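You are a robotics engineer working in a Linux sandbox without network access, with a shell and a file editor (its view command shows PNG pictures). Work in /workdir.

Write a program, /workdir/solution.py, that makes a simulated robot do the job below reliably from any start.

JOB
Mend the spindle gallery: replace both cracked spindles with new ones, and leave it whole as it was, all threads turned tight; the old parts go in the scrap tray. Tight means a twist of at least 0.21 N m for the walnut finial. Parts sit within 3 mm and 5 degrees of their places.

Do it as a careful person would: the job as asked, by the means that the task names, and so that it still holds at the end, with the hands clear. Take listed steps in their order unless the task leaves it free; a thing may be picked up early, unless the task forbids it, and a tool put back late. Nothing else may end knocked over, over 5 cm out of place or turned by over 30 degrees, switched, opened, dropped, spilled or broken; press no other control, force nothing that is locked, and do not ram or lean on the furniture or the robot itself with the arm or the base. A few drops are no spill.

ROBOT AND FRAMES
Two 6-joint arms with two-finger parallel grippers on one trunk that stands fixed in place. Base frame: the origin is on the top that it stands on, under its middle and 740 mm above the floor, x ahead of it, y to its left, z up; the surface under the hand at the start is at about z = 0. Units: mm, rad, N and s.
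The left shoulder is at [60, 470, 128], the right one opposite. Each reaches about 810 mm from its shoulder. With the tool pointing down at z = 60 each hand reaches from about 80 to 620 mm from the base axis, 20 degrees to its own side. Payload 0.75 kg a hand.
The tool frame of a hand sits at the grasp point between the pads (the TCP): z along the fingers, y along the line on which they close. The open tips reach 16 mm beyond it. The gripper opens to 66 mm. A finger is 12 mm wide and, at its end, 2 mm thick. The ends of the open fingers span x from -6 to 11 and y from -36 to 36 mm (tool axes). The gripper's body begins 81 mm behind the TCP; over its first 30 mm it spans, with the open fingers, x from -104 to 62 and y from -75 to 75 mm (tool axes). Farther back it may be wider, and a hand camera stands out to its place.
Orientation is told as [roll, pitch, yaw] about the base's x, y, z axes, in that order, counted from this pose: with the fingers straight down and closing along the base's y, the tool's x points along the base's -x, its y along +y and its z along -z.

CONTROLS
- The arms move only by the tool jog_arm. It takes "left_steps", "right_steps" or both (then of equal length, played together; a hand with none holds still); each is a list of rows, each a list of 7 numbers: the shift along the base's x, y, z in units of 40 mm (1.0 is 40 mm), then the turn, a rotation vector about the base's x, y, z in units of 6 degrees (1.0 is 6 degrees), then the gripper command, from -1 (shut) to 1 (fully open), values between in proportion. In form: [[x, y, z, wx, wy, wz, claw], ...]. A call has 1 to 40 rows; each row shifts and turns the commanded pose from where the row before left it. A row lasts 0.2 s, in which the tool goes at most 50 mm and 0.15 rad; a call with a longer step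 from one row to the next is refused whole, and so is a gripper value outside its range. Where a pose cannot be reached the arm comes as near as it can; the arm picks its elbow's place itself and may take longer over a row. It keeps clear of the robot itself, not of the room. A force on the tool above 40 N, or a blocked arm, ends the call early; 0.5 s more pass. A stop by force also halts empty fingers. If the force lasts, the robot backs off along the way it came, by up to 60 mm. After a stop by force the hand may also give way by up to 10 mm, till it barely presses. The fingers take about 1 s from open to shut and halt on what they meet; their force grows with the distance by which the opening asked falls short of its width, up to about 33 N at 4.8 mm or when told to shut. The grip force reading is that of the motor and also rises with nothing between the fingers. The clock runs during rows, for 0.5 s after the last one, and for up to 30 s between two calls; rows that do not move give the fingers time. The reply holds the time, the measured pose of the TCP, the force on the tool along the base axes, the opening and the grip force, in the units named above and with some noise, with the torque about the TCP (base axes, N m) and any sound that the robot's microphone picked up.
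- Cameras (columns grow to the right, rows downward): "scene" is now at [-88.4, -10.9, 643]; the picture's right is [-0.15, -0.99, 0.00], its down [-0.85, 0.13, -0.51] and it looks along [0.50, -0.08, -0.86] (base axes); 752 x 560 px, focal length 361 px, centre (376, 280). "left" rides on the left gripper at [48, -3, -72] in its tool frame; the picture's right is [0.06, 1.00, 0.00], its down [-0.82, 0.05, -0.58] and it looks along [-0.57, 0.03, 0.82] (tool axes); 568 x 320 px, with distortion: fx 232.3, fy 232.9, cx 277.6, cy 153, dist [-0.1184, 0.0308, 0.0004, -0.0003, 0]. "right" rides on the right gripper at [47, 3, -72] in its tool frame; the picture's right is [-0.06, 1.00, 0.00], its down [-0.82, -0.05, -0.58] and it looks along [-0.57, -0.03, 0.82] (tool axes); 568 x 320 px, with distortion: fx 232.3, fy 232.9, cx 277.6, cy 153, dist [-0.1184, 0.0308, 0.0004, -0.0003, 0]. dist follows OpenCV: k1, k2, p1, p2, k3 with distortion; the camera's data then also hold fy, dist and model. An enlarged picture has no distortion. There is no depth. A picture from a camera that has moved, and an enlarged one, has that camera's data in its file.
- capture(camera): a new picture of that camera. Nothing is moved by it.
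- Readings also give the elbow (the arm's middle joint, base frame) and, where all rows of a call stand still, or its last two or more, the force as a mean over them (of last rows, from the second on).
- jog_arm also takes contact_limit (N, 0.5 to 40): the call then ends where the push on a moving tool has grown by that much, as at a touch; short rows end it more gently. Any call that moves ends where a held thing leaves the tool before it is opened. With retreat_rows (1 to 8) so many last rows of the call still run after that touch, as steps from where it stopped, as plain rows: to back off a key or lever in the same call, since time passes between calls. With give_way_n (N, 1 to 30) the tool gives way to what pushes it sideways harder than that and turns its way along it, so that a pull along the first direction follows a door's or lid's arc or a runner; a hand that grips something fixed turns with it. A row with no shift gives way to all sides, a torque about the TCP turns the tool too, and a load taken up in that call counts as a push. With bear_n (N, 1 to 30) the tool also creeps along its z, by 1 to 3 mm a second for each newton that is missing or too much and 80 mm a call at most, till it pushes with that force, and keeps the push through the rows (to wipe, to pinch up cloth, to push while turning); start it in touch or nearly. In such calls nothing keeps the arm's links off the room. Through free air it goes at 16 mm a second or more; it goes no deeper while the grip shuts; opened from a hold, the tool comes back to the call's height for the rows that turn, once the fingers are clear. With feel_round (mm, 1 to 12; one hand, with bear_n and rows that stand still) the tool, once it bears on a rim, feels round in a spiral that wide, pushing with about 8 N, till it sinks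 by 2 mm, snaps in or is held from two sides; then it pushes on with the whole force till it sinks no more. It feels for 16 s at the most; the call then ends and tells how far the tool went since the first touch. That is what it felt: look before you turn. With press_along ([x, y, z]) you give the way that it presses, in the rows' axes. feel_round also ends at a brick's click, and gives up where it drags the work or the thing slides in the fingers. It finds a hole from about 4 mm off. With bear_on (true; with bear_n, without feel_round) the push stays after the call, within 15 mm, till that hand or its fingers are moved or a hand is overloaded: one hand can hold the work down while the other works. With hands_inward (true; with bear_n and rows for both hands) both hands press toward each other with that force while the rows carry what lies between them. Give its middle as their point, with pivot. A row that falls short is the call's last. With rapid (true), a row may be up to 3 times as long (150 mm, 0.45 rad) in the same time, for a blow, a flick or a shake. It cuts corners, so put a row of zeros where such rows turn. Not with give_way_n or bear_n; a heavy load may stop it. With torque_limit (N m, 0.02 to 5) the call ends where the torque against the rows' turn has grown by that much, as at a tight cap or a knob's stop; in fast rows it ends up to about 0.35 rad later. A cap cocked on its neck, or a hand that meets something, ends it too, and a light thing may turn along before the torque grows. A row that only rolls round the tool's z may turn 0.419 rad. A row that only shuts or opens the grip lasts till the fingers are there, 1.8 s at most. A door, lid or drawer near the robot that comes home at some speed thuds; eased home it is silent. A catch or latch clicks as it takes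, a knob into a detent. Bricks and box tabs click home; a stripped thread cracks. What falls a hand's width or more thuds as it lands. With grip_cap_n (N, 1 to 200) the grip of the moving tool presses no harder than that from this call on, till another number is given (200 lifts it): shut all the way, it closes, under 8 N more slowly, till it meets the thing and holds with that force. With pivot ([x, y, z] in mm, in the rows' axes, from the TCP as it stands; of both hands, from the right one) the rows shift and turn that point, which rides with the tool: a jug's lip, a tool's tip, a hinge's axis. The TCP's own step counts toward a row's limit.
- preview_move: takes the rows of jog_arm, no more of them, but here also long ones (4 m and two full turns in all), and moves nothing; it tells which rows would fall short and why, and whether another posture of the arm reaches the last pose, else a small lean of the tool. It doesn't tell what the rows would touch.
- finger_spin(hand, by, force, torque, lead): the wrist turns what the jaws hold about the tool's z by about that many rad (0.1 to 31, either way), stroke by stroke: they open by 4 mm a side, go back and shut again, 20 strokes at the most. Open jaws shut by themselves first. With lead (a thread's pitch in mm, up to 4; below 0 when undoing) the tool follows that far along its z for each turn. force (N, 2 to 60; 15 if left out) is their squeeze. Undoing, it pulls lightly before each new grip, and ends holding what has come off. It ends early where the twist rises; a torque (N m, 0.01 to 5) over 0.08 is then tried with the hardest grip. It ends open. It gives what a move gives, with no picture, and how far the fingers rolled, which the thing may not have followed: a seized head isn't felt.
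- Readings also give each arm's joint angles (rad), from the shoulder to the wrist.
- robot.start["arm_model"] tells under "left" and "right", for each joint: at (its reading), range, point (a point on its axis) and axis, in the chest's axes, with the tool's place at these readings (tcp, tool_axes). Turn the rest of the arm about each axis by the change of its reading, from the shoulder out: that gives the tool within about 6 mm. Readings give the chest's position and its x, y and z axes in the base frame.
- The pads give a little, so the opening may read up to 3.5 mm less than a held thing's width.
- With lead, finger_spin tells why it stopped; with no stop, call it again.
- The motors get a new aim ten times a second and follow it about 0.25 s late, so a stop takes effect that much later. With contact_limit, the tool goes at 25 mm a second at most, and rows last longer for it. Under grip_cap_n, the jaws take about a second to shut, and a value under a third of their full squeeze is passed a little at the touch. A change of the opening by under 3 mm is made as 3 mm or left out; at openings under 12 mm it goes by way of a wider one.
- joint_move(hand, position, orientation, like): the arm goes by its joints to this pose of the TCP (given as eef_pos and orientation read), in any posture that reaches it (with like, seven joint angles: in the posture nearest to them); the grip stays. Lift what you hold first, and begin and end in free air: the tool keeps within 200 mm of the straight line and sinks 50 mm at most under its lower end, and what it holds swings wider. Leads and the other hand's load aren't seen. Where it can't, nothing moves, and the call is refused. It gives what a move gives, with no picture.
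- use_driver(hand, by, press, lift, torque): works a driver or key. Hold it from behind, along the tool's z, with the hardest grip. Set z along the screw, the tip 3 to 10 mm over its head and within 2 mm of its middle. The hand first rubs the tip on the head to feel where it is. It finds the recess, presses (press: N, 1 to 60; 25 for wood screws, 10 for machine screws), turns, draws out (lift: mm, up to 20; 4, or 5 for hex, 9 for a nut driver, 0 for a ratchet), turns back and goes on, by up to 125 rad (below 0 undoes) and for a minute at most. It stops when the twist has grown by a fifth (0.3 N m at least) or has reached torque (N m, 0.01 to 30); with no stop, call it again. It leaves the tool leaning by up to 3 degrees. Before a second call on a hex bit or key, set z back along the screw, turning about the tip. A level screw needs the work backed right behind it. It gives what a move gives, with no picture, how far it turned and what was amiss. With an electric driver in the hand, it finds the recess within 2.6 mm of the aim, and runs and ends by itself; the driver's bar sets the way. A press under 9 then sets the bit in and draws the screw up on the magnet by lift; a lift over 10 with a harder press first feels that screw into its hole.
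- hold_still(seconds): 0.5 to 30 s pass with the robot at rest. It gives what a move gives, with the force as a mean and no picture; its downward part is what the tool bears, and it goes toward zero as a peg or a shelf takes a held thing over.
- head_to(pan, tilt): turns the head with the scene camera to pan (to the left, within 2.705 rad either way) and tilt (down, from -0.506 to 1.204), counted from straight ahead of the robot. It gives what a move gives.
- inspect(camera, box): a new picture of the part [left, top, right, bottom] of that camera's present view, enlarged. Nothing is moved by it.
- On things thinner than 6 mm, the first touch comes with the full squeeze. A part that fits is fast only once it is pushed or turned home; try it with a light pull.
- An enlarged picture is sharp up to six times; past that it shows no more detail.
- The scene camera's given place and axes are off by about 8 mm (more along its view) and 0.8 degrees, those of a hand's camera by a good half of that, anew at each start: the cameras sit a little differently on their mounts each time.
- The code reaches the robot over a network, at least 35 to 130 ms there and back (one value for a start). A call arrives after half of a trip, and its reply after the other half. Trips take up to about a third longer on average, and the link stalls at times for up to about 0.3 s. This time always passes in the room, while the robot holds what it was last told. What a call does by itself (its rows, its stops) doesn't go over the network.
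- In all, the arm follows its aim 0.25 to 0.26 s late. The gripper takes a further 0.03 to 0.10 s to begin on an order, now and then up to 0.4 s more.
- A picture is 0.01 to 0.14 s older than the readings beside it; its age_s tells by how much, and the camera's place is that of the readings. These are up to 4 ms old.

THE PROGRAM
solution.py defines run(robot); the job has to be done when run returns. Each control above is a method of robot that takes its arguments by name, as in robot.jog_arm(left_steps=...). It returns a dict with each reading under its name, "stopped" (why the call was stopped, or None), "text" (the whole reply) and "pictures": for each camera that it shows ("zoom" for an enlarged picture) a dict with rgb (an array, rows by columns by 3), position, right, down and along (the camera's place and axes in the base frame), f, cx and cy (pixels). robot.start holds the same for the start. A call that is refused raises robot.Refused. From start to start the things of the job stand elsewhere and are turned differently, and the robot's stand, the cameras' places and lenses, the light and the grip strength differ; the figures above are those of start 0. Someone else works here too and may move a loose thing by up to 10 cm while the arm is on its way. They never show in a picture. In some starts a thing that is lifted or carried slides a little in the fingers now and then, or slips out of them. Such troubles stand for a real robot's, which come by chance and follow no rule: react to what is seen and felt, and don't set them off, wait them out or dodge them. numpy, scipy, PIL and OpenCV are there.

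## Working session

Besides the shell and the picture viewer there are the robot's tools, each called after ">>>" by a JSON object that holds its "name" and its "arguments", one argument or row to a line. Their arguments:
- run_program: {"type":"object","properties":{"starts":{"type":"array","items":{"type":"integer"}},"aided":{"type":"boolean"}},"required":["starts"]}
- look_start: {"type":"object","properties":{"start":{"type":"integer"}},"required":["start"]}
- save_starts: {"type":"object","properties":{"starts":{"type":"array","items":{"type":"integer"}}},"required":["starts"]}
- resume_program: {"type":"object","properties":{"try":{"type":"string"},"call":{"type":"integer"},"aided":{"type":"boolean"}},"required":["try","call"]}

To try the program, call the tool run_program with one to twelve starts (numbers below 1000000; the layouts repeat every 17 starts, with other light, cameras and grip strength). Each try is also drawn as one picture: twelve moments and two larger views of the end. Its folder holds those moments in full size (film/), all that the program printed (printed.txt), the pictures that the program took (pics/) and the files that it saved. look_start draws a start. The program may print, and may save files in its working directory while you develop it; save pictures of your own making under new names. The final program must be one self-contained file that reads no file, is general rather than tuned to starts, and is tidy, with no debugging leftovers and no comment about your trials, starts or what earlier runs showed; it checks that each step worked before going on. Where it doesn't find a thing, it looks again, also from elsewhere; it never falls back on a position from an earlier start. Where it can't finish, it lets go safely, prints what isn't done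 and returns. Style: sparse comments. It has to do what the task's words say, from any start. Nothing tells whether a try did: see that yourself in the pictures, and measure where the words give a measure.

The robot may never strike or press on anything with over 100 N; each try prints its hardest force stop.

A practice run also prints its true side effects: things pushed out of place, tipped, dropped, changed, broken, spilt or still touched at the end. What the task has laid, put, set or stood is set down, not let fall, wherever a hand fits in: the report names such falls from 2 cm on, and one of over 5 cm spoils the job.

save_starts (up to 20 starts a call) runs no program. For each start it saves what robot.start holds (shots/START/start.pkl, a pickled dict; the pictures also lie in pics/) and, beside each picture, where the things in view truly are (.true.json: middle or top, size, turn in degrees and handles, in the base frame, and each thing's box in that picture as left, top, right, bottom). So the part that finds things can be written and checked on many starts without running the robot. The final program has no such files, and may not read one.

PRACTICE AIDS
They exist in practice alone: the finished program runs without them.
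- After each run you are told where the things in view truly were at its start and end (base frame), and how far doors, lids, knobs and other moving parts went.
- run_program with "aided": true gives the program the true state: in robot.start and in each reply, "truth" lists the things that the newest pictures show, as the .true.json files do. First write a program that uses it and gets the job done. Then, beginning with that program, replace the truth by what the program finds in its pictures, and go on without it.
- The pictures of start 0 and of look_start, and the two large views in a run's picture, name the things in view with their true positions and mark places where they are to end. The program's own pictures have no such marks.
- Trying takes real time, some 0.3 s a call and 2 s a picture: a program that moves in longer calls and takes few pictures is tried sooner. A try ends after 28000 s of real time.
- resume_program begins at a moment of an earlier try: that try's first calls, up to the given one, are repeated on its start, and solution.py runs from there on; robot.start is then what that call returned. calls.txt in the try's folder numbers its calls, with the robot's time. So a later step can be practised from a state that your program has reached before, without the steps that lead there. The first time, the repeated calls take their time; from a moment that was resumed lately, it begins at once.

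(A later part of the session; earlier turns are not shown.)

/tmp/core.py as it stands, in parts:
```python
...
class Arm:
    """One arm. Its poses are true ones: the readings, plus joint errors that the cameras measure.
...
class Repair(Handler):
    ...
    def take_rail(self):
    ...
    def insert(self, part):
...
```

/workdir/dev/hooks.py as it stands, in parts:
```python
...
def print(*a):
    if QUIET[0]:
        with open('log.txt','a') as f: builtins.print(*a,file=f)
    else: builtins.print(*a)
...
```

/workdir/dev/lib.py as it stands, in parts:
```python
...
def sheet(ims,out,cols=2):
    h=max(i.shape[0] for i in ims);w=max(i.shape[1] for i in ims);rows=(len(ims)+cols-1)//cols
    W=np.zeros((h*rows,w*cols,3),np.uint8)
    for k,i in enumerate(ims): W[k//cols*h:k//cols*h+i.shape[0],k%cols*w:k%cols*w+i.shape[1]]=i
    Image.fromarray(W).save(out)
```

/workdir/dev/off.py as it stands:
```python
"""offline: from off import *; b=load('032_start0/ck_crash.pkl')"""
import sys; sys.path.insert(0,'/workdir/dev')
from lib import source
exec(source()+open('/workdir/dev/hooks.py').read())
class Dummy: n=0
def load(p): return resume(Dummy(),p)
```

>>> {"name": "run_program", "arguments": {
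  "starts": [2039,2001,2002,2003,2004,2005,2006,2007,2008,2009,2010,2011]
}}

```text
start 2039: the program ran to its end; ended at 758 s after 351 calls; force stops 0; side effects: none; picture: runs/048_start2039/film.png
truly, at the start (base frame, mm): oak rail base middle [198.0, 6.0, 77.0], turned -62.0 degrees; oak spindle middle [138.0, 117.0, 78.0], turned -62.0 degrees; oak spindle middle [248.0, 274.0, 70.0], turned -98.0 degrees; oak spindle middle [178.0, 43.0, 78.0], turned -62.0 degrees; oak spindle middle [241.0, 225.0, 70.0], turned -98.0 degrees; oak spindle middle [237.0, -68.0, 78.0], turned -62.0 degrees; oak spindle middle [257.0, -105.0, 78.0], turned -62.0 degrees; oak handrail middle [198.0, 6.0, 135.0], turned -62.0 degrees; walnut finial middle [198.0, 6.0, 161.0], turned -62.0 degrees; cracked spindle middle [158.0, 80.0, 78.0], turned -62.0 degrees; cracked spindle middle [218.0, -31.0, 78.0], turned -62.0 degrees; scrap tray top [221.0, -312.0, 4.0], turned -113.0 degrees; spindle holder middle [313.0, 240.0, 11.0], turned -98.0 degrees; scrap tray middle [221.0, -312.0, 15.0], turned -113.0 degrees; leaflet middle [579.0, -8.0, 133.0], turned -88.0 degrees
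truly, at the end (base frame, mm): oak rail base middle [196.0, 15.0, 77.0], turned -60.0 degrees; oak spindle middle [132.0, 123.0, 78.0], turned -60.0 degrees; oak spindle middle [217.0, -21.0, 78.0], turned -165.0 degrees; oak spindle middle [175.0, 51.0, 78.0], turned -60.0 degrees; oak spindle middle [153.0, 87.0, 78.0], turned -176.0 degrees; oak spindle middle [238.0, -58.0, 78.0], turned -60.0 degrees; oak spindle middle [260.0, -94.0, 78.0], turned -60.0 degrees; oak handrail middle [196.0, 15.0, 135.0], turned -60.0 degrees; walnut finial middle [244.0, 119.0, 17.0], turned -32.0 degrees; cracked spindle middle [228.0, -293.0, 13.0], turned -113.0 degrees; cracked spindle middle [214.0, -331.0, 13.0], turned -113.0 degrees; scrap tray top [221.0, -312.0, 4.0], turned -113.0 degrees; spindle holder middle [313.0, 240.0, 11.0], turned -98.0 degrees; leaflet middle [579.0, -8.0, 133.0], turned -88.0 degrees; scrap tray middle [221.0, -312.0, 15.0], turned -113.0 degrees
TROUBLE 323 take_finial the finial is not where it was
TROUBLE 330 take_finial the finial is not where it was
TROUBLE 337 take_finial the finial is not where it was
TROUBLE 344 take_finial the finial is not where it was
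TROUBLE 351 take_finial the finial is not where it was
FAILED 351 Trouble('the finial is not where it was') ['work', 'take_finial', 'reach_for', 'find']

start 2001: the program ran to its end; ended at 899 s after 418 calls; force stops 0; side effects: none; picture: runs/048_start2001/film.png
truly, at the start (base frame, mm): oak rail base middle [352.0, 71.0, 77.0], turned -135.0 degrees; oak spindle middle [441.0, 160.0, 78.0], turned -135.0 degrees; oak spindle middle [186.0, 379.0, 70.0], turned -123.0 degrees; oak spindle middle [381.0, 101.0, 78.0], turned -135.0 degrees; oak spindle middle [159.0, 337.0, 70.0], turned -123.0 degrees; oak spindle middle [292.0, 12.0, 78.0], turned -135.0 degrees; oak spindle middle [263.0, -18.0, 78.0], turned -135.0 degrees; oak handrail middle [352.0, 71.0, 135.0], turned -135.0 degrees; walnut finial middle [352.0, 71.0, 161.0], turned -135.0 degrees; cracked spindle middle [411.0, 130.0, 78.0], turned -135.0 degrees; cracked spindle middle [322.0, 41.0, 78.0], turned -135.0 degrees; scrap tray top [155.0, -196.0, 4.0], turned -59.0 degrees; spindle holder middle [230.0, 320.0, 11.0], turned -123.0 degrees; walnut brace middle [333.0, 575.0, 18.0], turned -90.0 degrees; walnut brace middle [295.0, 575.0, 18.0], turned -90.0 degrees; walnut brace middle [371.0, 575.0, 18.0], turned -90.0 degrees
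truly, at the end (base frame, mm): oak rail base middle [339.0, 85.0, 77.0], turned -140.0 degrees; oak spindle middle [436.0, 165.0, 78.0], turned -141.0 degrees; oak spindle middle [404.0, 139.0, 78.0], turned -131.0 degrees; oak spindle middle [371.0, 112.0, 78.0], turned -140.0 degrees; oak spindle middle [306.0, 58.0, 78.0], turned -174.0 degrees; oak spindle middle [274.0, 32.0, 78.0], turned -140.0 degrees; oak spindle middle [242.0, 5.0, 78.0], turned -140.0 degrees; oak handrail middle [339.0, 85.0, 135.0], turned -141.0 degrees; walnut finial middle [339.0, 85.0, 161.0], turned -130.0 degrees; cracked spindle middle [147.0, -184.0, 13.0], turned -58.0 degrees; cracked spindle middle [165.0, -214.0, 13.0], turned -59.0 degrees; scrap tray top [154.0, -195.0, 4.0], turned -58.0 degrees; walnut brace middle [333.0, 575.0, 18.0], turned -90.0 degrees; walnut brace middle [295.0, 575.0, 18.0], turned -90.0 degrees; walnut brace middle [371.0, 575.0, 18.0], turned -90.0 degrees; walnut brace middle [257.0, 575.0, 18.0], turned -90.0 degrees

start 2002: the program ran to its end; ended at 970 s after 451 calls; force stops 0; side effects: none; picture: runs/048_start2002/film.png
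truly, at the start (base frame, mm): oak rail base middle [236.0, 65.0, 77.0], turned -162.0 degrees; oak spindle middle [356.0, 103.0, 78.0], turned -162.0 degrees; oak spindle middle [319.0, 358.0, 70.0], turned -107.0 degrees; oak spindle middle [276.0, 77.0, 78.0], turned -162.0 degrees; oak spindle middle [305.0, 310.0, 70.0], turned -107.0 degrees; oak spindle middle [116.0, 26.0, 78.0], turned -162.0 degrees; oak handrail middle [236.0, 65.0, 135.0], turned -162.0 degrees; walnut finial middle [236.0, 65.0, 161.0], turned -162.0 degrees; cracked spindle middle [316.0, 90.0, 78.0], turned -162.0 degrees; scrap tray top [268.0, -332.0, 4.0], turned -72.0 degrees; spindle holder middle [378.0, 314.0, 11.0], turned -107.0 degrees; scrap tray middle [268.0, -332.0, 15.0], turned -72.0 degrees; leaflet middle [536.0, 1.0, 133.0], turned -98.0 degrees
truly, at the end (base frame, mm): oak rail base middle [236.0, 76.0, 77.0], turned -164.0 degrees; oak spindle middle [358.0, 110.0, 78.0], turned -164.0 degrees; oak spindle middle [317.0, 98.0, 78.0], turned -110.0 degrees; oak spindle middle [277.0, 87.0, 78.0], turned -164.0 degrees; oak spindle middle [196.0, 64.0, 78.0], turned 158.0 degrees; oak spindle middle [155.0, 53.0, 78.0], turned -164.0 degrees; oak spindle middle [115.0, 42.0, 78.0], turned -164.0 degrees; oak handrail middle [236.0, 76.0, 135.0], turned -164.0 degrees; walnut finial middle [236.0, 76.0, 161.0], turned 98.0 degrees; cracked spindle middle [262.0, -313.0, 13.0], turned 108.0 degrees; cracked spindle middle [274.0, -351.0, 13.0], turned 108.0 degrees; scrap tray top [268.0, -332.0, 4.0], turned -72.0 degrees; scrap tray middle [268.0, -332.0, 15.0], turned -72.0 degrees; walnut brace middle [295.0, 575.0, 18.0], turned -90.0 degrees; walnut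 brace middle [333.0, 575.0, 18.0], turned -90.0 degrees; spindle holder middle [378.0, 314.0, 11.0], turned -107.0 degrees

start 2003: the program ran to its end; ended at 1028 s after 487 calls; force stops 0; side effects: none; picture: runs/048_start2003/film.png
truly, at the start (base frame, mm): oak rail base middle [185.0, 26.0, 77.0], turned -61.0 degrees; oak spindle middle [124.0, 136.0, 78.0], turned -61.0 degrees; oak spindle middle [229.0, 367.0, 70.0], turned -119.0 degrees; oak spindle middle [165.0, 63.0, 78.0], turned -61.0 degrees; oak spindle middle [205.0, 324.0, 70.0], turned -119.0 degrees; oak spindle middle [226.0, -47.0, 78.0], turned -61.0 degrees; oak spindle middle [247.0, -84.0, 78.0], turned -61.0 degrees; oak handrail middle [185.0, 26.0, 135.0], turned -61.0 degrees; walnut finial middle [185.0, 26.0, 161.0], turned -61.0 degrees; cracked spindle middle [144.0, 100.0, 78.0], turned -61.0 degrees; cracked spindle middle [206.0, -10.0, 78.0], turned -61.0 degrees; scrap tray top [303.0, -334.0, 4.0], turned -98.0 degrees; spindle holder middle [277.0, 312.0, 11.0], turned -119.0 degrees; leaflet middle [560.0, -12.0, 133.0], turned -79.0 degrees; scrap tray middle [303.0, -334.0, 15.0], turned -98.0 degrees
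truly, at the end (base frame, mm): oak rail base middle [170.0, 37.0, 77.0], turned -60.0 degrees; oak spindle middle [108.0, 146.0, 78.0], turned -60.0 degrees; oak spindle middle [129.0, 110.0, 78.0], turned -177.0 degrees; oak spindle middle [150.0, 73.0, 78.0], turned -60.0 degrees; oak spindle middle [191.0, 0.0, 78.0], turned 169.0 degrees; oak spindle middle [212.0, -36.0, 78.0], turned -60.0 degrees; oak spindle middle [233.0, -73.0, 78.0], turned -60.0 degrees; oak handrail middle [171.0, 37.0, 135.0], turned -60.0 degrees; walnut finial middle [170.0, 37.0, 161.0], turned -31.0 degrees; cracked spindle middle [300.0, -359.0, 13.0], turned 82.0 degrees; cracked spindle middle [304.0, -324.0, 13.0], turned -98.0 degrees; scrap tray top [303.0, -339.0, 4.0], turned -98.0 degrees; scrap tray middle [303.0, -339.0, 15.0], turned -98.0 degrees; spindle holder middle [277.0, 312.0, 11.0], turned -119.0 degrees; walnut brace middle [295.0, 575.0, 18.0], turned -90.0 degrees; walnut brace middle [333.0, 575.0, 18.0], turned -90.0 degrees

start 2004: the program ran to its end; ended at 1013 s after 471 calls; force stops 0; side effects: none; picture: runs/048_start2004/film.png
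truly, at the start (base frame, mm): oak rail base middle [418.0, 9.0, 77.0], turned -71.0 degrees; oak spindle middle [377.0, 129.0, 78.0], turned -71.0 degrees; oak spindle middle [186.0, 267.0, 70.0], turned -62.0 degrees; oak spindle middle [404.0, 49.0, 78.0], turned -71.0 degrees; oak spindle middle [209.0, 222.0, 70.0], turned -62.0 degrees; oak spindle middle [445.0, -70.0, 78.0], turned -71.0 degrees; oak spindle middle [459.0, -110.0, 78.0], turned -71.0 degrees; oak handrail middle [418.0, 9.0, 135.0], turned -71.0 degrees; walnut finial middle [418.0, 9.0, 161.0], turned -71.0 degrees; cracked spindle middle [391.0, 89.0, 78.0], turned -71.0 degrees; cracked spindle middle [431.0, -30.0, 78.0], turned -71.0 degrees; scrap tray top [349.0, -312.0, 4.0], turned -76.0 degrees; spindle holder middle [259.0, 277.0, 11.0], turned -62.0 degrees; scrap tray middle [349.0, -312.0, 15.0], turned -76.0 degrees; leaflet middle [632.0, 58.0, 133.0], turned -89.0 degrees
truly, at the end (base frame, mm): oak rail base middle [403.0, 20.0, 77.0], turned -74.0 degrees; oak spindle middle [369.0, 141.0, 78.0], turned -74.0 degrees; oak spindle middle [415.0, -21.0, 78.0], turned -69.0 degrees; oak spindle middle [392.0, 60.0, 78.0], turned -74.0 degrees; oak spindle middle [381.0, 100.0, 78.0], turned -67.0 degrees; oak spindle middle [426.0, -61.0, 78.0], turned -75.0 degrees; oak spindle middle [438.0, -102.0, 78.0], turned -74.0 degrees; oak handrail middle [403.0, 20.0, 135.0], turned -74.0 degrees; walnut finial middle [403.0, 20.0, 161.0], turned -97.0 degrees; cracked spindle middle [342.0, -293.0, 13.0], turned 104.0 degrees; cracked spindle middle [353.0, -332.0, 13.0], turned 105.0 degrees; scrap tray top [349.0, -312.0, 4.0], turned -76.0 degrees; scrap tray middle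 [349.0, -312.0, 15.0], turned -76.0 degrees; walnut brace middle [333.0, 575.0, 18.0], turned -90.0 degrees; walnut brace middle [295.0, 575.0, 18.0], turned -90.0 degrees; walnut brace middle [371.0, 575.0, 18.0], turned -90.0 degrees

start 2005: the program ran to its end; ended at 989 s after 482 calls; force stops 0; side effects: none; picture: runs/048_start2005/film.png
truly, at the start (base frame, mm): oak rail base middle [198.0, 6.0, 77.0], turned -62.0 degrees; oak spindle middle [138.0, 117.0, 78.0], turned -62.0 degrees; oak spindle middle [248.0, 274.0, 70.0], turned -98.0 degrees; oak spindle middle [178.0, 43.0, 78.0], turned -62.0 degrees; oak spindle middle [241.0, 225.0, 70.0], turned -98.0 degrees; oak spindle middle [237.0, -68.0, 78.0], turned -62.0 degrees; oak spindle middle [257.0, -105.0, 78.0], turned -62.0 degrees; oak handrail middle [198.0, 6.0, 135.0], turned -62.0 degrees; walnut finial middle [198.0, 6.0, 161.0], turned -62.0 degrees; cracked spindle middle [158.0, 80.0, 78.0], turned -62.0 degrees; cracked spindle middle [218.0, -31.0, 78.0], turned -62.0 degrees; scrap tray top [222.0, -311.0, 4.0], turned -113.0 degrees; spindle holder middle [313.0, 240.0, 11.0], turned -98.0 degrees; scrap tray middle [222.0, -311.0, 15.0], turned -113.0 degrees; leaflet middle [579.0, -7.0, 133.0], turned -88.0 degrees
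truly, at the end (base frame, mm): oak rail base middle [198.0, 14.0, 77.0], turned -62.0 degrees; oak spindle middle [139.0, 126.0, 78.0], turned -62.0 degrees; oak spindle middle [217.0, -23.0, 78.0], turned -166.0 degrees; oak spindle middle [178.0, 51.0, 78.0], turned -62.0 degrees; oak spindle middle [159.0, 89.0, 78.0], turned -162.0 degrees; oak spindle middle [237.0, -60.0, 78.0], turned -62.0 degrees; oak spindle middle [257.0, -97.0, 78.0], turned -62.0 degrees; oak handrail middle [198.0, 14.0, 135.0], turned -62.0 degrees; walnut finial middle [198.0, 14.0, 161.0], turned -65.0 degrees; cracked spindle middle [231.0, -294.0, 13.0], turned -113.0 degrees; cracked spindle middle [214.0, -333.0, 13.0], turned -113.0 degrees; scrap tray top [221.0, -312.0, 4.0], turned -113.0 degrees; walnut brace middle [333.0, 575.0, 18.0], turned -90.0 degrees; walnut brace middle [295.0, 575.0, 18.0], turned -90.0 degrees; walnut brace middle [371.0, 575.0, 18.0], turned -90.0 degrees; walnut brace middle [257.0, 575.0, 18.0], turned -90.0 degrees

start 2006: the program ran to its end; ended at 934 s after 443 calls; force stops 0; side effects: none; picture: runs/048_start2006/film.png
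truly, at the start (base frame, mm): oak rail base middle [258.0, -34.0, 77.0], turned -51.0 degrees; oak spindle middle [178.0, 64.0, 78.0], turned -51.0 degrees; oak spindle middle [205.0, 232.0, 70.0], turned -90.0 degrees; oak spindle middle [231.0, -1.0, 78.0], turned -51.0 degrees; oak spindle middle [205.0, 182.0, 70.0], turned -90.0 degrees; oak spindle middle [311.0, -99.0, 78.0], turned -51.0 degrees; oak spindle middle [337.0, -132.0, 78.0], turned -51.0 degrees; oak handrail middle [258.0, -34.0, 135.0], turned -51.0 degrees; walnut finial middle [258.0, -34.0, 161.0], turned -51.0 degrees; cracked spindle middle [205.0, 31.0, 78.0], turned -51.0 degrees; cracked spindle middle [284.0, -66.0, 78.0], turned -51.0 degrees; scrap tray top [319.0, -339.0, 4.0], turned -102.0 degrees; spindle holder middle [274.0, 207.0, 11.0], turned -90.0 degrees; scrap tray middle [319.0, -339.0, 15.0], turned -102.0 degrees; leaflet middle [571.0, 58.0, 133.0], turned -106.0 degrees
truly, at the end (base frame, mm): oak rail base middle [245.0, -47.0, 77.0], turned -50.0 degrees; oak spindle middle [164.0, 49.0, 78.0], turned -50.0 degrees; oak spindle middle [272.0, -79.0, 78.0], turned -80.0 degrees; oak spindle middle [218.0, -15.0, 78.0], turned -50.0 degrees; oak spindle middle [191.0, 17.0, 78.0], turned -84.0 degrees; oak spindle middle [299.0, -111.0, 78.0], turned -50.0 degrees; oak spindle middle [326.0, -143.0, 78.0], turned -50.0 degrees; oak handrail middle [245.0, -47.0, 135.0], turned -50.0 degrees; walnut finial middle [245.0, -47.0, 161.0], turned 85.0 degrees; cracked spindle middle [315.0, -358.0, 13.0], turned -102.0 degrees; cracked spindle middle [322.0, -324.0, 13.0], turned -102.0 degrees; scrap tray top [319.0, -339.0, 4.0], turned -102.0 degrees; scrap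 tray middle [319.0, -339.0, 15.0], turned -102.0 degrees; walnut brace middle [333.0, 575.0, 18.0], turned -90.0 degrees; walnut brace middle [295.0, 575.0, 18.0], turned -90.0 degrees; walnut brace middle [371.0, 575.0, 18.0], turned -90.0 degrees

start 2007: the program ran to its end; ended at 1015 s after 476 calls; force stops 0; side effects: none; picture: runs/048_start2007/film.png
truly, at the start (base frame, mm): oak rail base middle [323.0, -38.0, 77.0], turned -128.0 degrees; oak spindle middle [401.0, 62.0, 78.0], turned -128.0 degrees; oak spindle middle [280.0, 292.0, 70.0], turned -99.0 degrees; oak spindle middle [349.0, -5.0, 78.0], turned -128.0 degrees; oak spindle middle [272.0, 243.0, 70.0], turned -99.0 degrees; oak spindle middle [271.0, -104.0, 78.0], turned -128.0 degrees; oak spindle middle [245.0, -137.0, 78.0], turned -128.0 degrees; oak handrail middle [323.0, -38.0, 135.0], turned -128.0 degrees; walnut finial middle [323.0, -38.0, 161.0], turned -128.0 degrees; cracked spindle middle [375.0, 29.0, 78.0], turned -128.0 degrees; cracked spindle middle [297.0, -71.0, 78.0], turned -128.0 degrees; scrap tray top [300.0, -309.0, 4.0], turned -120.0 degrees; spindle holder middle [344.0, 256.0, 11.0], turned -99.0 degrees; scrap tray middle [300.0, -309.0, 15.0], turned -120.0 degrees; leaflet middle [621.0, -6.0, 133.0], turned -88.0 degrees
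truly, at the end (base frame, mm): oak rail base middle [314.0, -49.0, 77.0], turned -131.0 degrees; oak spindle middle [396.0, 46.0, 78.0], turned -131.0 degrees; oak spindle middle [286.0, -81.0, 78.0], turned -173.0 degrees; oak spindle middle [341.0, -17.0, 78.0], turned -131.0 degrees; oak spindle middle [369.0, 14.0, 78.0], turned -137.0 degrees; oak spindle middle [259.0, -112.0, 78.0], turned -131.0 degrees; oak spindle middle [231.0, -144.0, 78.0], turned -131.0 degrees; oak handrail middle [314.0, -49.0, 135.0], turned -131.0 degrees; walnut finial middle [314.0, -49.0, 161.0], turned 153.0 degrees; cracked spindle middle [290.0, -326.0, 13.0], turned -120.0 degrees; cracked spindle middle [308.0, -296.0, 13.0], turned -120.0 degrees; scrap tray top [300.0, -309.0, 4.0], turned -120.0 degrees; walnut brace middle [333.0, 575.0, 18.0], turned -90.0 degrees; walnut brace middle [295.0, 575.0, 18.0], turned -90.0 degrees; walnut brace middle [371.0, 575.0, 18.0], turned -90.0 degrees; walnut brace middle [257.0, 575.0, 18.0], turned -90.0 degrees
TROUBLE 113 take_rail the right arm was stopped on its way: stopped in row 10 (right hand): the arm was blocked (upper arm on something outside); the commanded pose is now the measured one

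start 2008: the program ran to its end; ended at 937 s after 432 calls; force stops 0; side effects: none; picture: runs/048_start2008/film.png
truly, at the start (base frame, mm): oak rail base middle [260.0, 6.0, 77.0], turned -104.0 degrees; oak spindle middle [291.0, 128.0, 78.0], turned -104.0 degrees; oak spindle middle [188.0, 293.0, 70.0], turned -64.0 degrees; oak spindle middle [270.0, 47.0, 78.0], turned -104.0 degrees; oak spindle middle [209.0, 248.0, 70.0], turned -64.0 degrees; oak spindle middle [240.0, -76.0, 78.0], turned -104.0 degrees; oak spindle middle [230.0, -117.0, 78.0], turned -104.0 degrees; oak handrail middle [260.0, 6.0, 135.0], turned -104.0 degrees; walnut finial middle [260.0, 6.0, 161.0], turned -104.0 degrees; cracked spindle middle [280.0, 87.0, 78.0], turned -104.0 degrees; cracked spindle middle [250.0, -35.0, 78.0], turned -104.0 degrees; scrap tray top [202.0, -301.0, 4.0], turned -97.0 degrees; leaflet middle [538.0, -33.0, 133.0], turned -81.0 degrees; spindle holder middle [261.0, 300.0, 11.0], turned -64.0 degrees; scrap tray middle [202.0, -301.0, 15.0], turned -97.0 degrees
truly, at the end (base frame, mm): oak rail base middle [244.0, 23.0, 77.0], turned -110.0 degrees; oak spindle middle [287.0, 141.0, 78.0], turned -110.0 degrees; oak spindle middle [230.0, -17.0, 78.0], turned -88.0 degrees; oak spindle middle [258.0, 62.0, 78.0], turned -110.0 degrees; oak spindle middle [273.0, 102.0, 78.0], turned -77.0 degrees; oak spindle middle [215.0, -56.0, 78.0], turned -110.0 degrees; oak spindle middle [201.0, -95.0, 78.0], turned -110.0 degrees; oak handrail middle [244.0, 23.0, 135.0], turned -110.0 degrees; walnut finial middle [244.0, 23.0, 161.0], turned 174.0 degrees; cracked spindle middle [203.0, -279.0, 13.0], turned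 -96.0 degrees; cracked spindle middle [199.0, -321.0, 13.0], turned 83.0 degrees; scrap tray top [202.0, -301.0, 4.0], turned -97.0 degrees; spindle holder middle [260.0, 301.0, 11.0], turned -65.0 degrees; walnut brace middle [295.0, 575.0, 18.0], turned -90.0 degrees; walnut brace middle [333.0, 575.0, 18.0], turned -90.0 degrees; walnut brace middle [257.0, 575.0, 18.0], turned -90.0 degrees

start 2009: the program ran to its end; ended at 966 s after 446 calls; force stops 0; side effects: none; picture: runs/048_start2009/film.png
truly, at the start (base frame, mm): oak rail base middle [284.0, 63.0, 77.0], turned -62.0 degrees; oak spindle middle [226.0, 174.0, 78.0], turned -62.0 degrees; oak spindle middle [134.0, 346.0, 70.0], turned -82.0 degrees; oak spindle middle [265.0, 100.0, 78.0], turned -62.0 degrees; oak spindle middle [140.0, 296.0, 70.0], turned -82.0 degrees; oak spindle middle [323.0, -12.0, 78.0], turned -62.0 degrees; oak spindle middle [343.0, -49.0, 78.0], turned -62.0 degrees; oak handrail middle [284.0, 63.0, 135.0], turned -62.0 degrees; walnut finial middle [284.0, 63.0, 161.0], turned -62.0 degrees; cracked spindle middle [245.0, 137.0, 78.0], turned -62.0 degrees; cracked spindle middle [304.0, 26.0, 78.0], turned -62.0 degrees; scrap tray top [228.0, -263.0, 4.0], turned -112.0 degrees; spindle holder middle [206.0, 330.0, 11.0], turned -82.0 degrees; walnut brace middle [271.0, 625.0, 18.0], turned -90.0 degrees; scrap tray middle [228.0, -263.0, 15.0], turned -112.0 degrees; walnut brace middle [233.0, 625.0, 18.0], turned -90.0 degrees
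truly, at the end (base frame, mm): oak rail base middle [270.0, 79.0, 77.0], turned -67.0 degrees; oak spindle middle [220.0, 195.0, 78.0], turned -67.0 degrees; oak spindle middle [286.0, 40.0, 78.0], turned -28.0 degrees; oak spindle middle [253.0, 117.0, 78.0], turned -67.0 degrees; oak spindle middle [237.0, 156.0, 78.0], turned -90.0 degrees; oak spindle middle [303.0, 2.0, 78.0], turned -67.0 degrees; oak spindle middle [319.0, -37.0, 78.0], turned -67.0 degrees; oak handrail middle [270.0, 79.0, 135.0], turned -67.0 degrees; walnut finial middle [270.0, 79.0, 161.0], turned -37.0 degrees; cracked spindle middle [235.0, -245.0, 13.0], turned -112.0 degrees; cracked spindle middle [219.0, -285.0, 13.0], turned -112.0 degrees; scrap tray top [228.0, -263.0, 4.0], turned -112.0 degrees; spindle holder middle [207.0, 330.0, 11.0], turned -82.0 degrees; walnut brace middle [271.0, 625.0, 18.0], turned -90.0 degrees; scrap tray middle [228.0, -263.0, 15.0], turned -112.0 degrees; walnut brace middle [233.0, 625.0, 18.0], turned -90.0 degrees

start 2010: the program ran to its end; ended at 819 s after 375 calls; force stops 0; side effects: gallery finial is still touched; picture: runs/048_start2010/film.png
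truly, at the start (base frame, mm): oak rail base middle [196.0, 45.0, 77.0], turned -78.0 degrees; oak spindle middle [170.0, 168.0, 78.0], turned -78.0 degrees; oak spindle middle [141.0, 349.0, 70.0], turned -82.0 degrees; oak spindle middle [187.0, 86.0, 78.0], turned -78.0 degrees; oak spindle middle [147.0, 299.0, 70.0], turned -82.0 degrees; oak spindle middle [214.0, -37.0, 78.0], turned -78.0 degrees; oak spindle middle [223.0, -78.0, 78.0], turned -78.0 degrees; oak handrail middle [196.0, 45.0, 135.0], turned -78.0 degrees; walnut finial middle [196.0, 45.0, 161.0], turned -78.0 degrees; cracked spindle middle [178.0, 127.0, 78.0], turned -78.0 degrees; cracked spindle middle [205.0, 4.0, 78.0], turned -78.0 degrees; scrap tray top [157.0, -280.0, 4.0], turned -128.0 degrees; spindle holder middle [212.0, 333.0, 11.0], turned -82.0 degrees; scrap tray middle [157.0, -280.0, 15.0], turned -128.0 degrees; leaflet middle [451.0, 20.0, 133.0], turned -86.0 degrees; walnut brace middle [283.0, 575.0, 18.0], turned -90.0 degrees
truly, at the end (base frame, mm): oak rail base middle [195.0, 49.0, 77.0], turned -62.0 degrees; oak spindle middle [136.0, 160.0, 78.0], turned -61.0 degrees; oak spindle middle [215.0, 12.0, 78.0], turned 33.0 degrees; oak spindle middle [175.0, 86.0, 78.0], turned -63.0 degrees; oak spindle middle [156.0, 123.0, 78.0], turned -84.0 degrees; oak spindle middle [235.0, -26.0, 78.0], turned -62.0 degrees; oak spindle middle [254.0, -63.0, 78.0], turned -62.0 degrees; oak handrail middle [195.0, 49.0, 135.0], turned -62.0 degrees; walnut finial middle [172.0, 41.0, 175.0], turned -43.0 degrees; cracked spindle middle [143.0, -294.0, 13.0], turned -128.0 degrees; cracked spindle middle [170.0, -262.0, 13.0], turned -127.0 degrees; scrap tray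 top [157.0, -280.0, 4.0], turned -128.0 degrees; leaflet middle [451.0, 20.0, 133.0], turned -86.0 degrees; spindle holder middle [212.0, 333.0, 11.0], turned -83.0 degrees; scrap tray middle [157.0, -280.0, 15.0], turned -128.0 degrees
TROUBLE 375 start_thread the left hand was stopped: out of reach
FAILED 375 Trouble('the left hand cannot get above [170.  39. 179.]') ['start_thread', 'lower_in', 'home', 'staged', 'work', 'recover', 'back_off', 'lift', 'above']

start 2011: the program ran to its end; ended at 896 s after 435 calls; force stops 0; side effects: none; picture: runs/048_start2011/film.png
truly, at the start (base frame, mm): oak rail base middle [353.0, 62.0, 77.0], turned -54.0 degrees; oak spindle middle [278.0, 163.0, 78.0], turned -54.0 degrees; oak spindle middle [276.0, 348.0, 70.0], turned -94.0 degrees; oak spindle middle [328.0, 96.0, 78.0], turned -54.0 degrees; oak spindle middle [273.0, 298.0, 70.0], turned -94.0 degrees; oak spindle middle [403.0, -5.0, 78.0], turned -54.0 degrees; oak spindle middle [428.0, -39.0, 78.0], turned -54.0 degrees; oak handrail middle [353.0, 62.0, 135.0], turned -54.0 degrees; walnut finial middle [353.0, 62.0, 161.0], turned -54.0 degrees; cracked spindle middle [303.0, 130.0, 78.0], turned -54.0 degrees; cracked spindle middle [378.0, 28.0, 78.0], turned -54.0 degrees; scrap tray top [218.0, -299.0, 4.0], turned -106.0 degrees; spindle holder middle [343.0, 318.0, 11.0], turned -94.0 degrees; scrap tray middle [218.0, -299.0, 15.0], turned -106.0 degrees; leaflet middle [614.0, 58.0, 133.0], turned -89.0 degrees; walnut brace middle [333.0, 575.0, 18.0], turned -90.0 degrees
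truly, at the end (base frame, mm): oak rail base middle [348.0, 71.0, 77.0], turned -56.0 degrees; oak spindle middle [277.0, 175.0, 78.0], turned -56.0 degrees; oak spindle middle [372.0, 36.0, 78.0], turned -163.0 degrees; oak spindle middle [324.0, 106.0, 78.0], turned -56.0 degrees; oak spindle middle [301.0, 141.0, 78.0], turned -162.0 degrees; oak spindle middle [395.0, 2.0, 78.0], turned -56.0 degrees; oak spindle middle [419.0, -33.0, 78.0], turned -56.0 degrees; oak handrail middle [348.0, 71.0, 135.0], turned -56.0 degrees; walnut finial middle [348.0, 71.0, 161.0], turned -132.0 degrees; cracked spindle middle [211.0, -321.0, 13.0], turned 74.0 degrees; cracked spindle middle [223.0, -279.0, 13.0], turned -106.0 degrees; scrap tray top [218.0, -299.0, 4.0], turned -106.0 degrees; spindle holder middle [343.0, 318.0, 11.0], turned -94.0 degrees; walnut brace middle [333.0, 575.0, 18.0], turned -90.0 degrees; walnut brace middle [295.0, 575.0, 18.0], turned -90.0 degrees; walnut brace middle [371.0, 575.0, 18.0], turned -90.0 degrees
```

```bash
cd /workdir/runs; grep -A8 "STEP set_finial" 048_start2039/log.txt | cut -c1-200;  grep -A14 -m1 "STEP take_finial" 048_start2039/log.txt | cut -c1-200 | grep -v "^    \|File"; grep "located" 048_start2039/log.txt | tail -3; echo ----; grep -E "STEP|stroke|lower|carried| #" 048_start2010/log.txt | cut -c1-190 | grep -v torque_limit; tail -30 048_start2010/log.txt | grep -c . ; echo ---; grep -B7 -A3 "blocked" 048_start2007/log.txt | head -14 | cut -c1-300
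```

```text
STEP set_finial_aside 94
CHECKPOINT 094_set_finial_aside call 94
   spot [330.  80.   0.] -90.00000000000001
  fit 30 ['left '] finial 53/1.00 z 0.5
   agree fini 53/1.00 fini 53/1.00
   down [329.83  81.02  -2.84]
  fit 31 ['left '] finial 62/1.00 z 0.9
   agree fini 62/1.00
STEP take_rail 107
STEP take_finial 318
CHECKPOINT 318_take_finial call 318
  fit 83 ['left '] finial 45/0.98 z 0.4
   agree fini 45/0.98
  fit 84 ['left '] finial 0/0.00 z 0.1
  fit 85 ['left '] finial 8/0.11 z 1.1
TROUBLE 323 take_finial the finial is not where it was
Traceback (most recent call last):
----
STEP unscrew 9
   stroke 0.19 [194.74  42.02   0.  ] -78.1 [ 0.13  0.13 -0.11] -0.99
   stroke 1.24 [194.19  42.17   0.  ] -77.9 [-0.07 -0.04 -0.06] -2.70
   stroke 2.29 [193.78  42.91   0.  ] -77.9 [-0.16 -0.02 -0.09] -2.69
   stroke 3.34 [193.54  43.53   0.  ] -77.8 [ 0.03  0.02 -0.1 ] -2.69
   stroke 4.39 [193.12  44.66   0.  ] -77.8 [-0.02 -0.13 -0.05] -2.69
   stroke 5.44 [192.8   45.28   0.  ] -77.8 [ 0.25  0.04 -0.06] -2.69
   stroke 6.50 [192.66  45.35   0.  ] -77.8 [ 0.22  0.21 -0.06] -2.70
   stroke 7.55 [192.66  45.14   0.  ] -77.7 [ 0.26 -0.05 -0.06] -2.69
   stroke 7.39 [193.35  44.57   0.  ] -77.8 [ 0.24 -0.01  0.  ] 2.47
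   stroke 8.28 [192.02  44.08   0.  ] -62.4 [-0.2   0.06 -0.04] -2.68
STEP set_finial_aside 123
STEP take_rail 138
STEP put_aside 147
STEP find_cracked 160
STEP pull 162
STEP hand_over 173
STEP scrap 188
STEP pull 196
STEP hand_over 208
STEP scrap 221
STEP take_spare 229
STEP insert 241
   lower spindle 10.0 0 [ 0.42 -0.16 12.74] [-0.38 -0.05  4.71] tilt 0.3
STEP take_spare 276
STEP insert 287
   lower spindle 10.0 0 [-0.1  -0.15 11.77] [0.15 0.19 4.07] tilt 0.4
STEP take_rail 307
STEP seat_rail 318
   lower handrail 28.0 0 [-0.5  -0.04 30.19] [ 0.42  0.67 21.23] tilt 0.2
   lower handrail 10.0 0 [ 0.17  0.23 12.24] [-0.28  0.37  5.28] tilt 0.1
STEP take_finial 352
STEP start_thread 361
   lower finial 10.0 0 [ 0.16  0.06 13.02] [-0.79  0.03  8.38] tilt 1.4
 #375 jog_arm {} [173.1  46.4 175.8] F[  4.  -12.4   1.8] M[0.23 0.13 0.  ] w31.9 g34 t819 | None | ['left hand out of reach, approached as far as the arm can: row 2 (row 2: joint 6 at its e
    self.lower_in(arm, part, UP * RAIL_TOP, over, STUD_TOP - RAIL_TOP, lambda: self.find(arm, self.base), 5, first_turn)
  File "solution.py", line 1540, in lower_in
    self.lower_in(arm, part, UP * RAIL_TOP, over, STUD_TOP - RAIL_TOP, lambda: self.find(arm, self.base), 5, first_turn)
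  File "solution.py", line 1540, in lower_in
FAILED 375 Trouble('the left hand cannot get above [170.  39. 179.]') ['start_thread', 'lower_in', 'home', 'staged', 'work', 'recover', 'back_off', 'lift', 'above']
27
---
  fit 29 ['right'] finial 47/0.98 z 0.2
   agree fini 47/0.98 fini 47/0.98
   down [ 140.29 -217.24   -3.18]
  fit 30 ['right'] finial 69/1.00 z 0.5
   agree fini 69/1.00
STEP take_rail 111
CHECKPOINT 111_take_rail call 111
 #113 jog_arm {} [ 147.8 -216.5  202.4] F[-1.6  1.8  1.4] M[-0.17 -0.01 -0.02] w53.9 g0 t243 | stopped in row 10 (right hand): the arm was blocked (upper arm on something outside); the commanded pose is now the measured one | ['the right upper arm leant on something, up to 57 N', 'hardest press of b
TROUBLE 113 take_rail the right arm was stopped on its way: stopped in row 10 (right hand): the arm was blocked (upper arm on something outside); the commanded pose is now the measured one
Traceback (most recent call last):
  File "solution.py", line 1841, in work
    step[0](*step[1:])
--
    self.reach_for(arm, rail, lambda: grasp(k), 55, 0.8)
```

```bash
cd /workdir/runs; grep "blocked" 048_start2007/log.txt | head -1 | cut -c280-700; grep -A45 "STEP unscrew" 048_start2010/log.txt >/dev/null; grep -B3 -A28 "stroke 7.55" 048_start2010/log.txt | cut -c1-260; grep -A12 "lower finial" 048_start2010/log.txt | cut -c1-600 | head -5; grep -A12 "STEP start_thread" 048_start2010/log.txt | cut -c1-260; cd ..; python3 - <<'E'
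import sys,glob; sys.path.insert(0,'dev')
from lib import *
ims=[cv2.imread('runs/048_start2039/fit%03d_0.jpg'%k)[...,::-1] for k in (83,84)]
f=sorted(glob.glob('runs/048_start2007/film/*.png')); print(f)
sheet([cv2.resize(i,(752,424)) for i in ims],'/tmp/a.png')
E
```

```text
, 'hardest press of base, trunk or arm so far: 52 N']
   agree fini 84/0.97
   miss [ 0.03 -0.62  0.18] [-0.16 -0.31  0.56]
 #90 jog_arm {'torque_limit': 0.2} [195.6  51.7 170.5] F[ 2.7 -6.7 12. ] M[ 0.26 -0.05 -0.06] w31.3 g33 t187 | None | []
   stroke 7.55 [192.66  45.14   0.  ] -77.7 [ 0.26 -0.05 -0.06] -2.69
  fit 28 ['left '] finial 38/0.81 gallery 19/1.00 handrai 76/0.94 spindle 0/0.00 z 0.8
   agree gall 19/1.00
  fit 29 ['left '] finial 48/1.00 gallery 19/1.00 handrai 71/0.90 spindle 0/0.00 z 1.4
   agree gall 19/1.00 fini 48/1.00
   pull 7.4147803003877755 8.50860451941108 7.511149959104387 [192.87  44.44   5.69]
  fit 30 ['left '] finial 84/0.98 gallery 40/0.91 handrai 122/0.95 spindle 17/0.89 z 0.4
   agree fini 84/0.98
   miss [ 0.49 -0.1   0.01] [ 0.6  -0.48 -0.37]
 #106 jog_arm {'torque_limit': 0.2} [195.6  51.6 169.4] F[ 1.1 -2.3  0.7] M[ 0.24 -0.01  0.  ] w31.5 g32 t214 | stopped in row 3 (left hand): the torque grew by the amount asked; the commanded pose is now the measured one | []
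   stroke 7.39 [193.35  44.57   0.  ] -77.8 [ 0.24 -0.01  0.  ] 2.47
  fit 31 ['left '] finial 47/0.96 gallery 5/0.06 handrai 6/0.07 spindle 12/0.19 z 0.9
  fit 32 ['left '] finial 49/1.00 gallery 43/1.00 handrai 81/0.93 spindle 5/0.62 z 5.3
   agree gall 43/1.00
  fit 33 ['left '] finial 47/0.96 gallery 36/0.82 handrai 80/0.90 spindle 3/0.38 z 1.2
   agree gall 36/0.82 fini 47/0.96
   pull 7.147110024274838 6.670127943979168 3.662377475031576 [192.16  44.74   3.78]
  fit 34 ['left '] finial 84/0.97 gallery 38/0.90 handrai 217/0.99 spindle 0/0.00 z 1.3
   agree fini 84/0.97
   miss [ 0.64 -0.23 -0.9 ] [ 0.64 -0.23 -0.9 ]
 #118 jog_arm {'torque_limit': 0.2} [196.6  51.4 168.7] F[-1.5  4.6  2.4] M[-0.2   0.06 -0.04] w31.1 g33 t234 | None | []
   stroke 8.28 [192.02  44.08   0.  ] -62.4 [-0.2   0.06 -0.04] -2.68
  fit 35 ['left '] finial 33/0.69 gallery 43/0.86 handrai 67/0.84 spindle 8/1.00 z 1.2
   agree gall 43/0.86
  fit 36 ['left '] finial 43/0.91 gallery 52/0.96 handrai 68/0.86 spindle 8/1.00 z 0.9
   agree gall 52/0.96 fini 43/0.91
   pull 7.940416643917644 11.019165133453612 4.4718434575636365 [192.46  43.84   0.38]
STEP set_finial_aside 123
CHECKPOINT 123_set_finial_aside call 123
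   lower finial 10.0 0 [ 0.16  0.06 13.02] [-0.79  0.03  8.38] tilt 1.4
 #375 jog_arm {} [173.1  46.4 175.8] F[  4.  -12.4   1.8] M[0.23 0.13 0.  ] w31.9 g34 t819 | None | ['left hand out of reach, approached as far as the arm can: row 2 (row 2: joint 6 at its end (1 is at the shoulder); short by 3.0 mm and 0.035 rad)']
TROUBLE 375 start_thread the left hand was stopped: out of reach
Traceback (most recent call last):
  File "solution.py", line 1841, in work
STEP start_thread 361
CHECKPOINT 361_start_thread call 361
  fit 95 ['left '] finial 48/0.98 gallery 28/0.80 handrai 50/0.96 spindle 0/0.00 z 0.7
   agree gall 28/0.80 fini 48/0.98
  fit 96 ['left '] finial 42/0.88 gallery 29/1.00 handrai 73/0.89 spindle 0/0.00 z 0.8
   agree gall 29/1.00 fini 42/0.88
 #371 jog_arm {'torque_limit': 0.2} [196.   53.9 171.4] F[-0.1  1.1  2.9] M[0.25 0.07 0.02] w31.9 g33 t807 | None | []
  fit 97 ['left '] finial 47/0.96 gallery 18/1.00 handrai 100/0.99 spindle 0/0.00 z 0.9
   agree gall 18/1.00 fini 47/0.96
   lower finial 10.0 0 [ 0.16  0.06 13.02] [-0.79  0.03  8.38] tilt 1.4
 #375 jog_arm {} [173.1  46.4 175.8] F[  4.  -12.4   1.8] M[0.23 0.13 0.  ] w31.9 g34 t819 | None | ['left hand out of reach, approached as far as the arm can: row 2 (row 2: joint 6 at its end (1 is at the shoulder); short by 3.0 mm and 0.035 rad)']
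TROUBLE 375 start_thread the left hand was stopped: out of reach
Traceback (most recent call last):
['runs/048_start2007/film/00_0s.png', 'runs/048_start2007/film/01_32s.png', 'runs/048_start2007/film/02_70s.png', 'runs/048_start2007/film/03_108s.png', 'runs/048_start2007/film/04_158s.png', 'runs/048_start2007/film/05_224s.png', 'runs/048_start2007/film/06_349s.png', 'runs/048_start2007/film/07_491s.png', 'runs/048_start2007/film/08_639s.png', 'runs/048_start2007/film/09_751s.png', 'runs/048_start2007/film/10_881s.png', 'runs/048_start2007/film/11_1015s.png']
```

View /tmp/a.png

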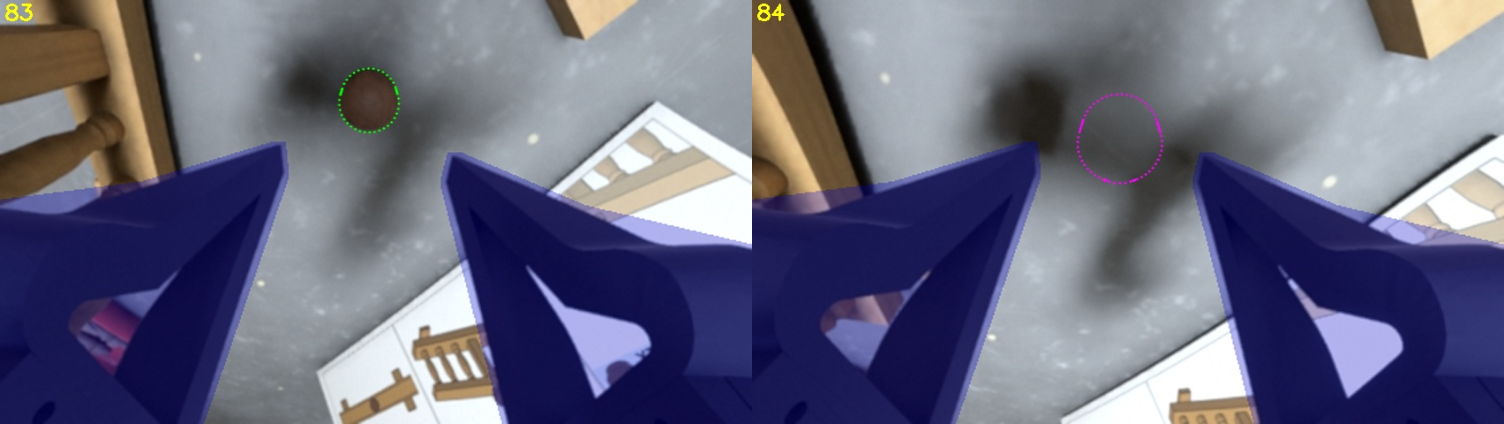

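```bash
cd /workdir/runs; for d in 040_* 041_* 042_* 048_*; do echo -n "${d#*start}: "; awk '/STEP screw_down/{s=1} /lower finial/{gsub(/[\[\]]/," "); printf "low %s,%s,%s t%s | ",$8,$9,$10,$12} /^   stroke/{ if(s&&n<2){printf "%s ",$2;n++} } /^   pull/{printf "pull %.1f>%.1f ",$2,$3}' $d/log.txt; echo; done; cd ../dev; cat > an20.py <<'E'
import off; from off import *
b=load('048_start2007/ck_111_take_rail.pkl'); a=b.right
print(a.q, a.hand.at, b.rail.at)
class Stop(Exception): pass
def swing(self,*g,**k):
    print(np.array(g)); raise Stop
Arm.swing=swing; Arm.grip=lambda *a,**k:0
try: b.take_rail()
except Stop: pass
print(a.limits, a.points)
E
python3 an20.py
```

```text
0: pull 7.4>14.6 low 0.71,-0.53,5.65 t1.5 | 5.22 4.11 
1: pull 7.6>13.9 low -0.31,-1.59,4.91 t1.9 | 5.20 4.17 
2: pull 7.9>15.8 
3: pull 7.8>16.7 
10: pull 7.6>16.9 low 0.9,-1.08,5.47 t1.9 | 5.29 4.19 
11: pull 7.8>14.0 low 0.48,-0.59,5.34 t1.2 | 5.20 4.05 
14: pull 7.5>15.5 low -0.9,1.01,5.42 t0.3 | 5.30 4.20 
15: pull 7.5>10.6 low -1.,-0.11,5.16 t0.5 | 5.28 4.20 
2: pull 7.7>17.6 low -0.56,0.21,4.81 t0.7 | 5.25 4.15 
3: pull 7.6>15.2 
4: pull 7.5>12.4 
5: pull 7.7>14.9 
6: pull 7.4>13.6 low 0.72,-1.04,6.09 t2.1 | 5.33 4.23 
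7: pull 7.4>14.0 low -1.19,0.04,5.06 t2.2 | 5.18 4.14 
8: pull 7.7>15.2 low -0.93,0.11,5.47 t0.9 | 5.35 4.28 
9: pull 7.5>14.8 low 0.41,-1.3,5.58 t2.3 | 5.31 4.21 
1003: pull 7.5>12.3 low 0.04,-1.71,4.31 t1.5 | 5.09 3.94 
1004: pull 7.6>13.4 low -0.43,-1.22,5.56 t0.6 | 5.15 3.98 
1005: pull 7.5>15.5 
1006: pull 7.5>12.9 low -1.29,1.32,5.57 t1.8 | 5.35 4.27 
1007: pull 7.5>12.8 low -0.65,0.52,5.15 t0.7 | 5.08 3.95 
1008: 
1012: pull 7.3>15.4 
1014: pull 7.6>16.3 low -0.04,-1.25,5.16 t1.0 | 5.14 3.98 
1015: pull 7.7>14.7 low -1.11,-0.1,5.69 t1.6 | 5.33 4.24 
1016: pull 7.3>15.4 
2001: pull 7.7>15.3 low -0.52,0.,5.38 t0.3 | 5.33 4.23 
2002: pull 7.4>13.6 low -1.2,0.09,5.18 t2.0 | 5.26 4.17 
2003: pull 7.5>15.1 low -0.04,-0.67,6.57 t1.1 | 5.67 4.62 
2004: pull 7.5>14.7 low -1.33,0.02,4.84 t1.5 | 5.15 4.03 
2005: pull 7.4>15.3 low -0.82,1.26,5.25 t0.8 | 5.31 4.23 
2006: pull 7.2>12.5 low 0.73,-1.36,5.12 t1.7 | 5.23 4.17 
2007: pull 7.3>13.7 low 0.43,-0.62,5.56 t1.1 | 5.43 4.42 
2008: pull 7.6>15.7 low -0.81,0.6,4.83 t1.1 | 5.25 4.15 
2009: pull 7.6>14.8 low -1.82,2.62,5.15 t1.7 | 5.27 4.29 
2010: pull 7.4>8.5 pull 7.1>6.7 pull 7.9>11.0 low -0.79,0.03,8.38 t1.4 | 
2011: pull 7.5>13.3 low -0.27,-0.12,5.47 t0.3 | 5.21 4.08 
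2039: pull 7.9>17.4 
[ 1.25 -0.14  2.32  0.02  0.96 -2.6 ] [ 140.37 -219.18   61.85] [319.15 -42.22 126.  ]
[[ 1.21 -0.74  2.34  0.04  0.9  -2.6 ]
 [ 1.13  0.29  0.64  0.19  1.97  0.08]
 [ 1.01  0.55  0.71  0.03  1.84  0.08]]
[[-3.05  1.34]
 [-1.82  1.22]
 [ 0.03  3.11]
 [-3.05  3.05]
 [-1.83  2.2 ]
 [-3.05  3.05]] [[  60.1 -470.1   80.2]
 [  60.1 -470.1  128.2]
 [ 134.8 -340.7  395.1]
 [ 225.4 -183.6  479.3]
 [ 270.8 -105.   521.5]
 [ 270.3 -106.   416.7]]
```

```bash
cd /workdir/runs; grep -h "in slot" 04[128]_*/log.txt | tr -d '[]' | awk '{printf "%.1f/%.1f ",$5-20,$6}'; echo; for d in 04[128]_*; do awk '/^STEP/{s=$2} /^   down/{ if(s=="seat_rail"){ gsub(/[\[\]]/," "); printf "%.1f/%.1f/%.1f ", $4-126,$5,$6 } }' $d/log.txt; done; echo; grep -h meet 04[128]_*/log.txt | sort | uniq -c; grep -h "   down" -B0 048_*/log.txt | head -0;  for d in 048_*; do awk '/^STEP/{s=$2} /^   down/{ if(s=="scrap"){ gsub(/[\[\]]/," "); printf "%s ", $4 } }' $d/log.txt; done; echo; grep -h warmth 04[128]_*/log.txt | tr -d '[]' | awk '{n=0; for(i=2;i<=7;i++)a[++n]=$i; asort(a); printf "%.2f/%.2f/%.2f ", a[2],a[3],a[6]}' 2>/dev/null || grep -h warmth 048*/log.txt
```

```text
-0.7/0.2 0.8/0.3 -0.3/0.4 -0.1/0.2 -0.4/0.1 -0.3/0.6 -0.6/0.2 0.1/0.2 -0.6/0.4 0.1/0.2 0.2/0.2 -0.6/0.3 -0.2/0.3 -0.1/0.5 -0.7/0.2 -0.9/0.2 0.7/0.3 1.5/0.2 -0.2/0.0 -0.6/0.6 0.5/0.2 0.5/0.4 0.9/0.8 -0.2/0.3 -0.1/0.7 -0.2/0.4 -0.4/0.5 -0.2/0.3 -0.6/0.4 -0.6/0.3 0.3/0.4 0.6/0.3 0.8/0.1 -0.5/0.2 -0.4/0.6 -0.4/0.4 -0.0/0.3 0.0/0.4 0.6/0.7 -0.1/0.1 -0.4/0.3 0.6/0.3 0.2/0.0 -0.5/0.2 -0.4/0.3 0.1/0.1 -0.3/0.2 -0.1/0.4 0.0/0.1 0.1/0.4 0.1/0.3 -0.8/0.3 0.6/0.2 0.1/0.5 0.9/0.6 0.1/0.3 0.0/0.4 -0.6/0.2 0.7/0.4 
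0.1/0.0/0.2 -0.0/0.1/0.1 0.1/-0.1/0.2 0.2/-0.1/0.3 0.3/0.0/0.3 0.3/-0.0/0.1 0.0/-0.1/0.2 0.2/-0.0/0.3 -0.1/0.1/0.3 0.2/0.1/0.3 0.3/0.2/0.3 -0.4/-0.1/0.3 -0.0/-0.0/0.2 0.1/0.0/0.1 0.0/-0.0/0.2 0.3/-0.0/0.2 0.0/-0.0/0.0 0.8/0.0/0.4 0.3/0.0/0.2 0.2/-0.3/0.2 0.0/0.0/0.2 0.2/-0.0/0.1 0.4/-0.1/0.1 0.1/-0.1/0.1 -0.1/-0.1/0.4 -0.3/-0.0/0.1 0.0/0.0/0.1 -0.1/-0.0/0.3 
     64    meet ((250, -40, 240), -1.5707963267948966, 0.7853981633974483)
15.68 15.83 15.6 15.81 14.67 14.69 16.03 15.17 16.39 15.06 14.85 15.83 14.94 14.71 15.64 15.33 15.17 14.57 15.11 15.71 15.3 15.43 15.77 14.23 
0.61/0.90/1.02 0.45/0.79/0.84 0.60/0.92/0.96 0.62/0.95/1.04 0.63/0.96/1.05 0.53/0.90/0.93 0.46/0.82/0.84 0.63/0.93/1.02 0.64/0.99/1.04 0.47/0.79/0.87 0.52/0.84/0.93 0.59/0.92/0.99 0.55/0.86/0.93 0.45/0.78/0.85 0.45/0.82/0.87 0.63/0.98/1.03 0.67/1.00/1.06 0.41/0.72/0.78 0.62/0.90/1.01 0.63/0.92/1.03 0.63/0.85/1.03 0.65/0.95/1.06 0.52/0.76/0.94 0.63/0.96/0.98 0.63/0.96/1.06 0.71/1.00/1.10 0.54/0.87/0.96 0.54/0.85/0.95 0.45/0.81/0.86 0.52/0.90/0.93 0.55/0.90/0.96 0.62/0.94/1.05 0.45/0.78/0.80 
```

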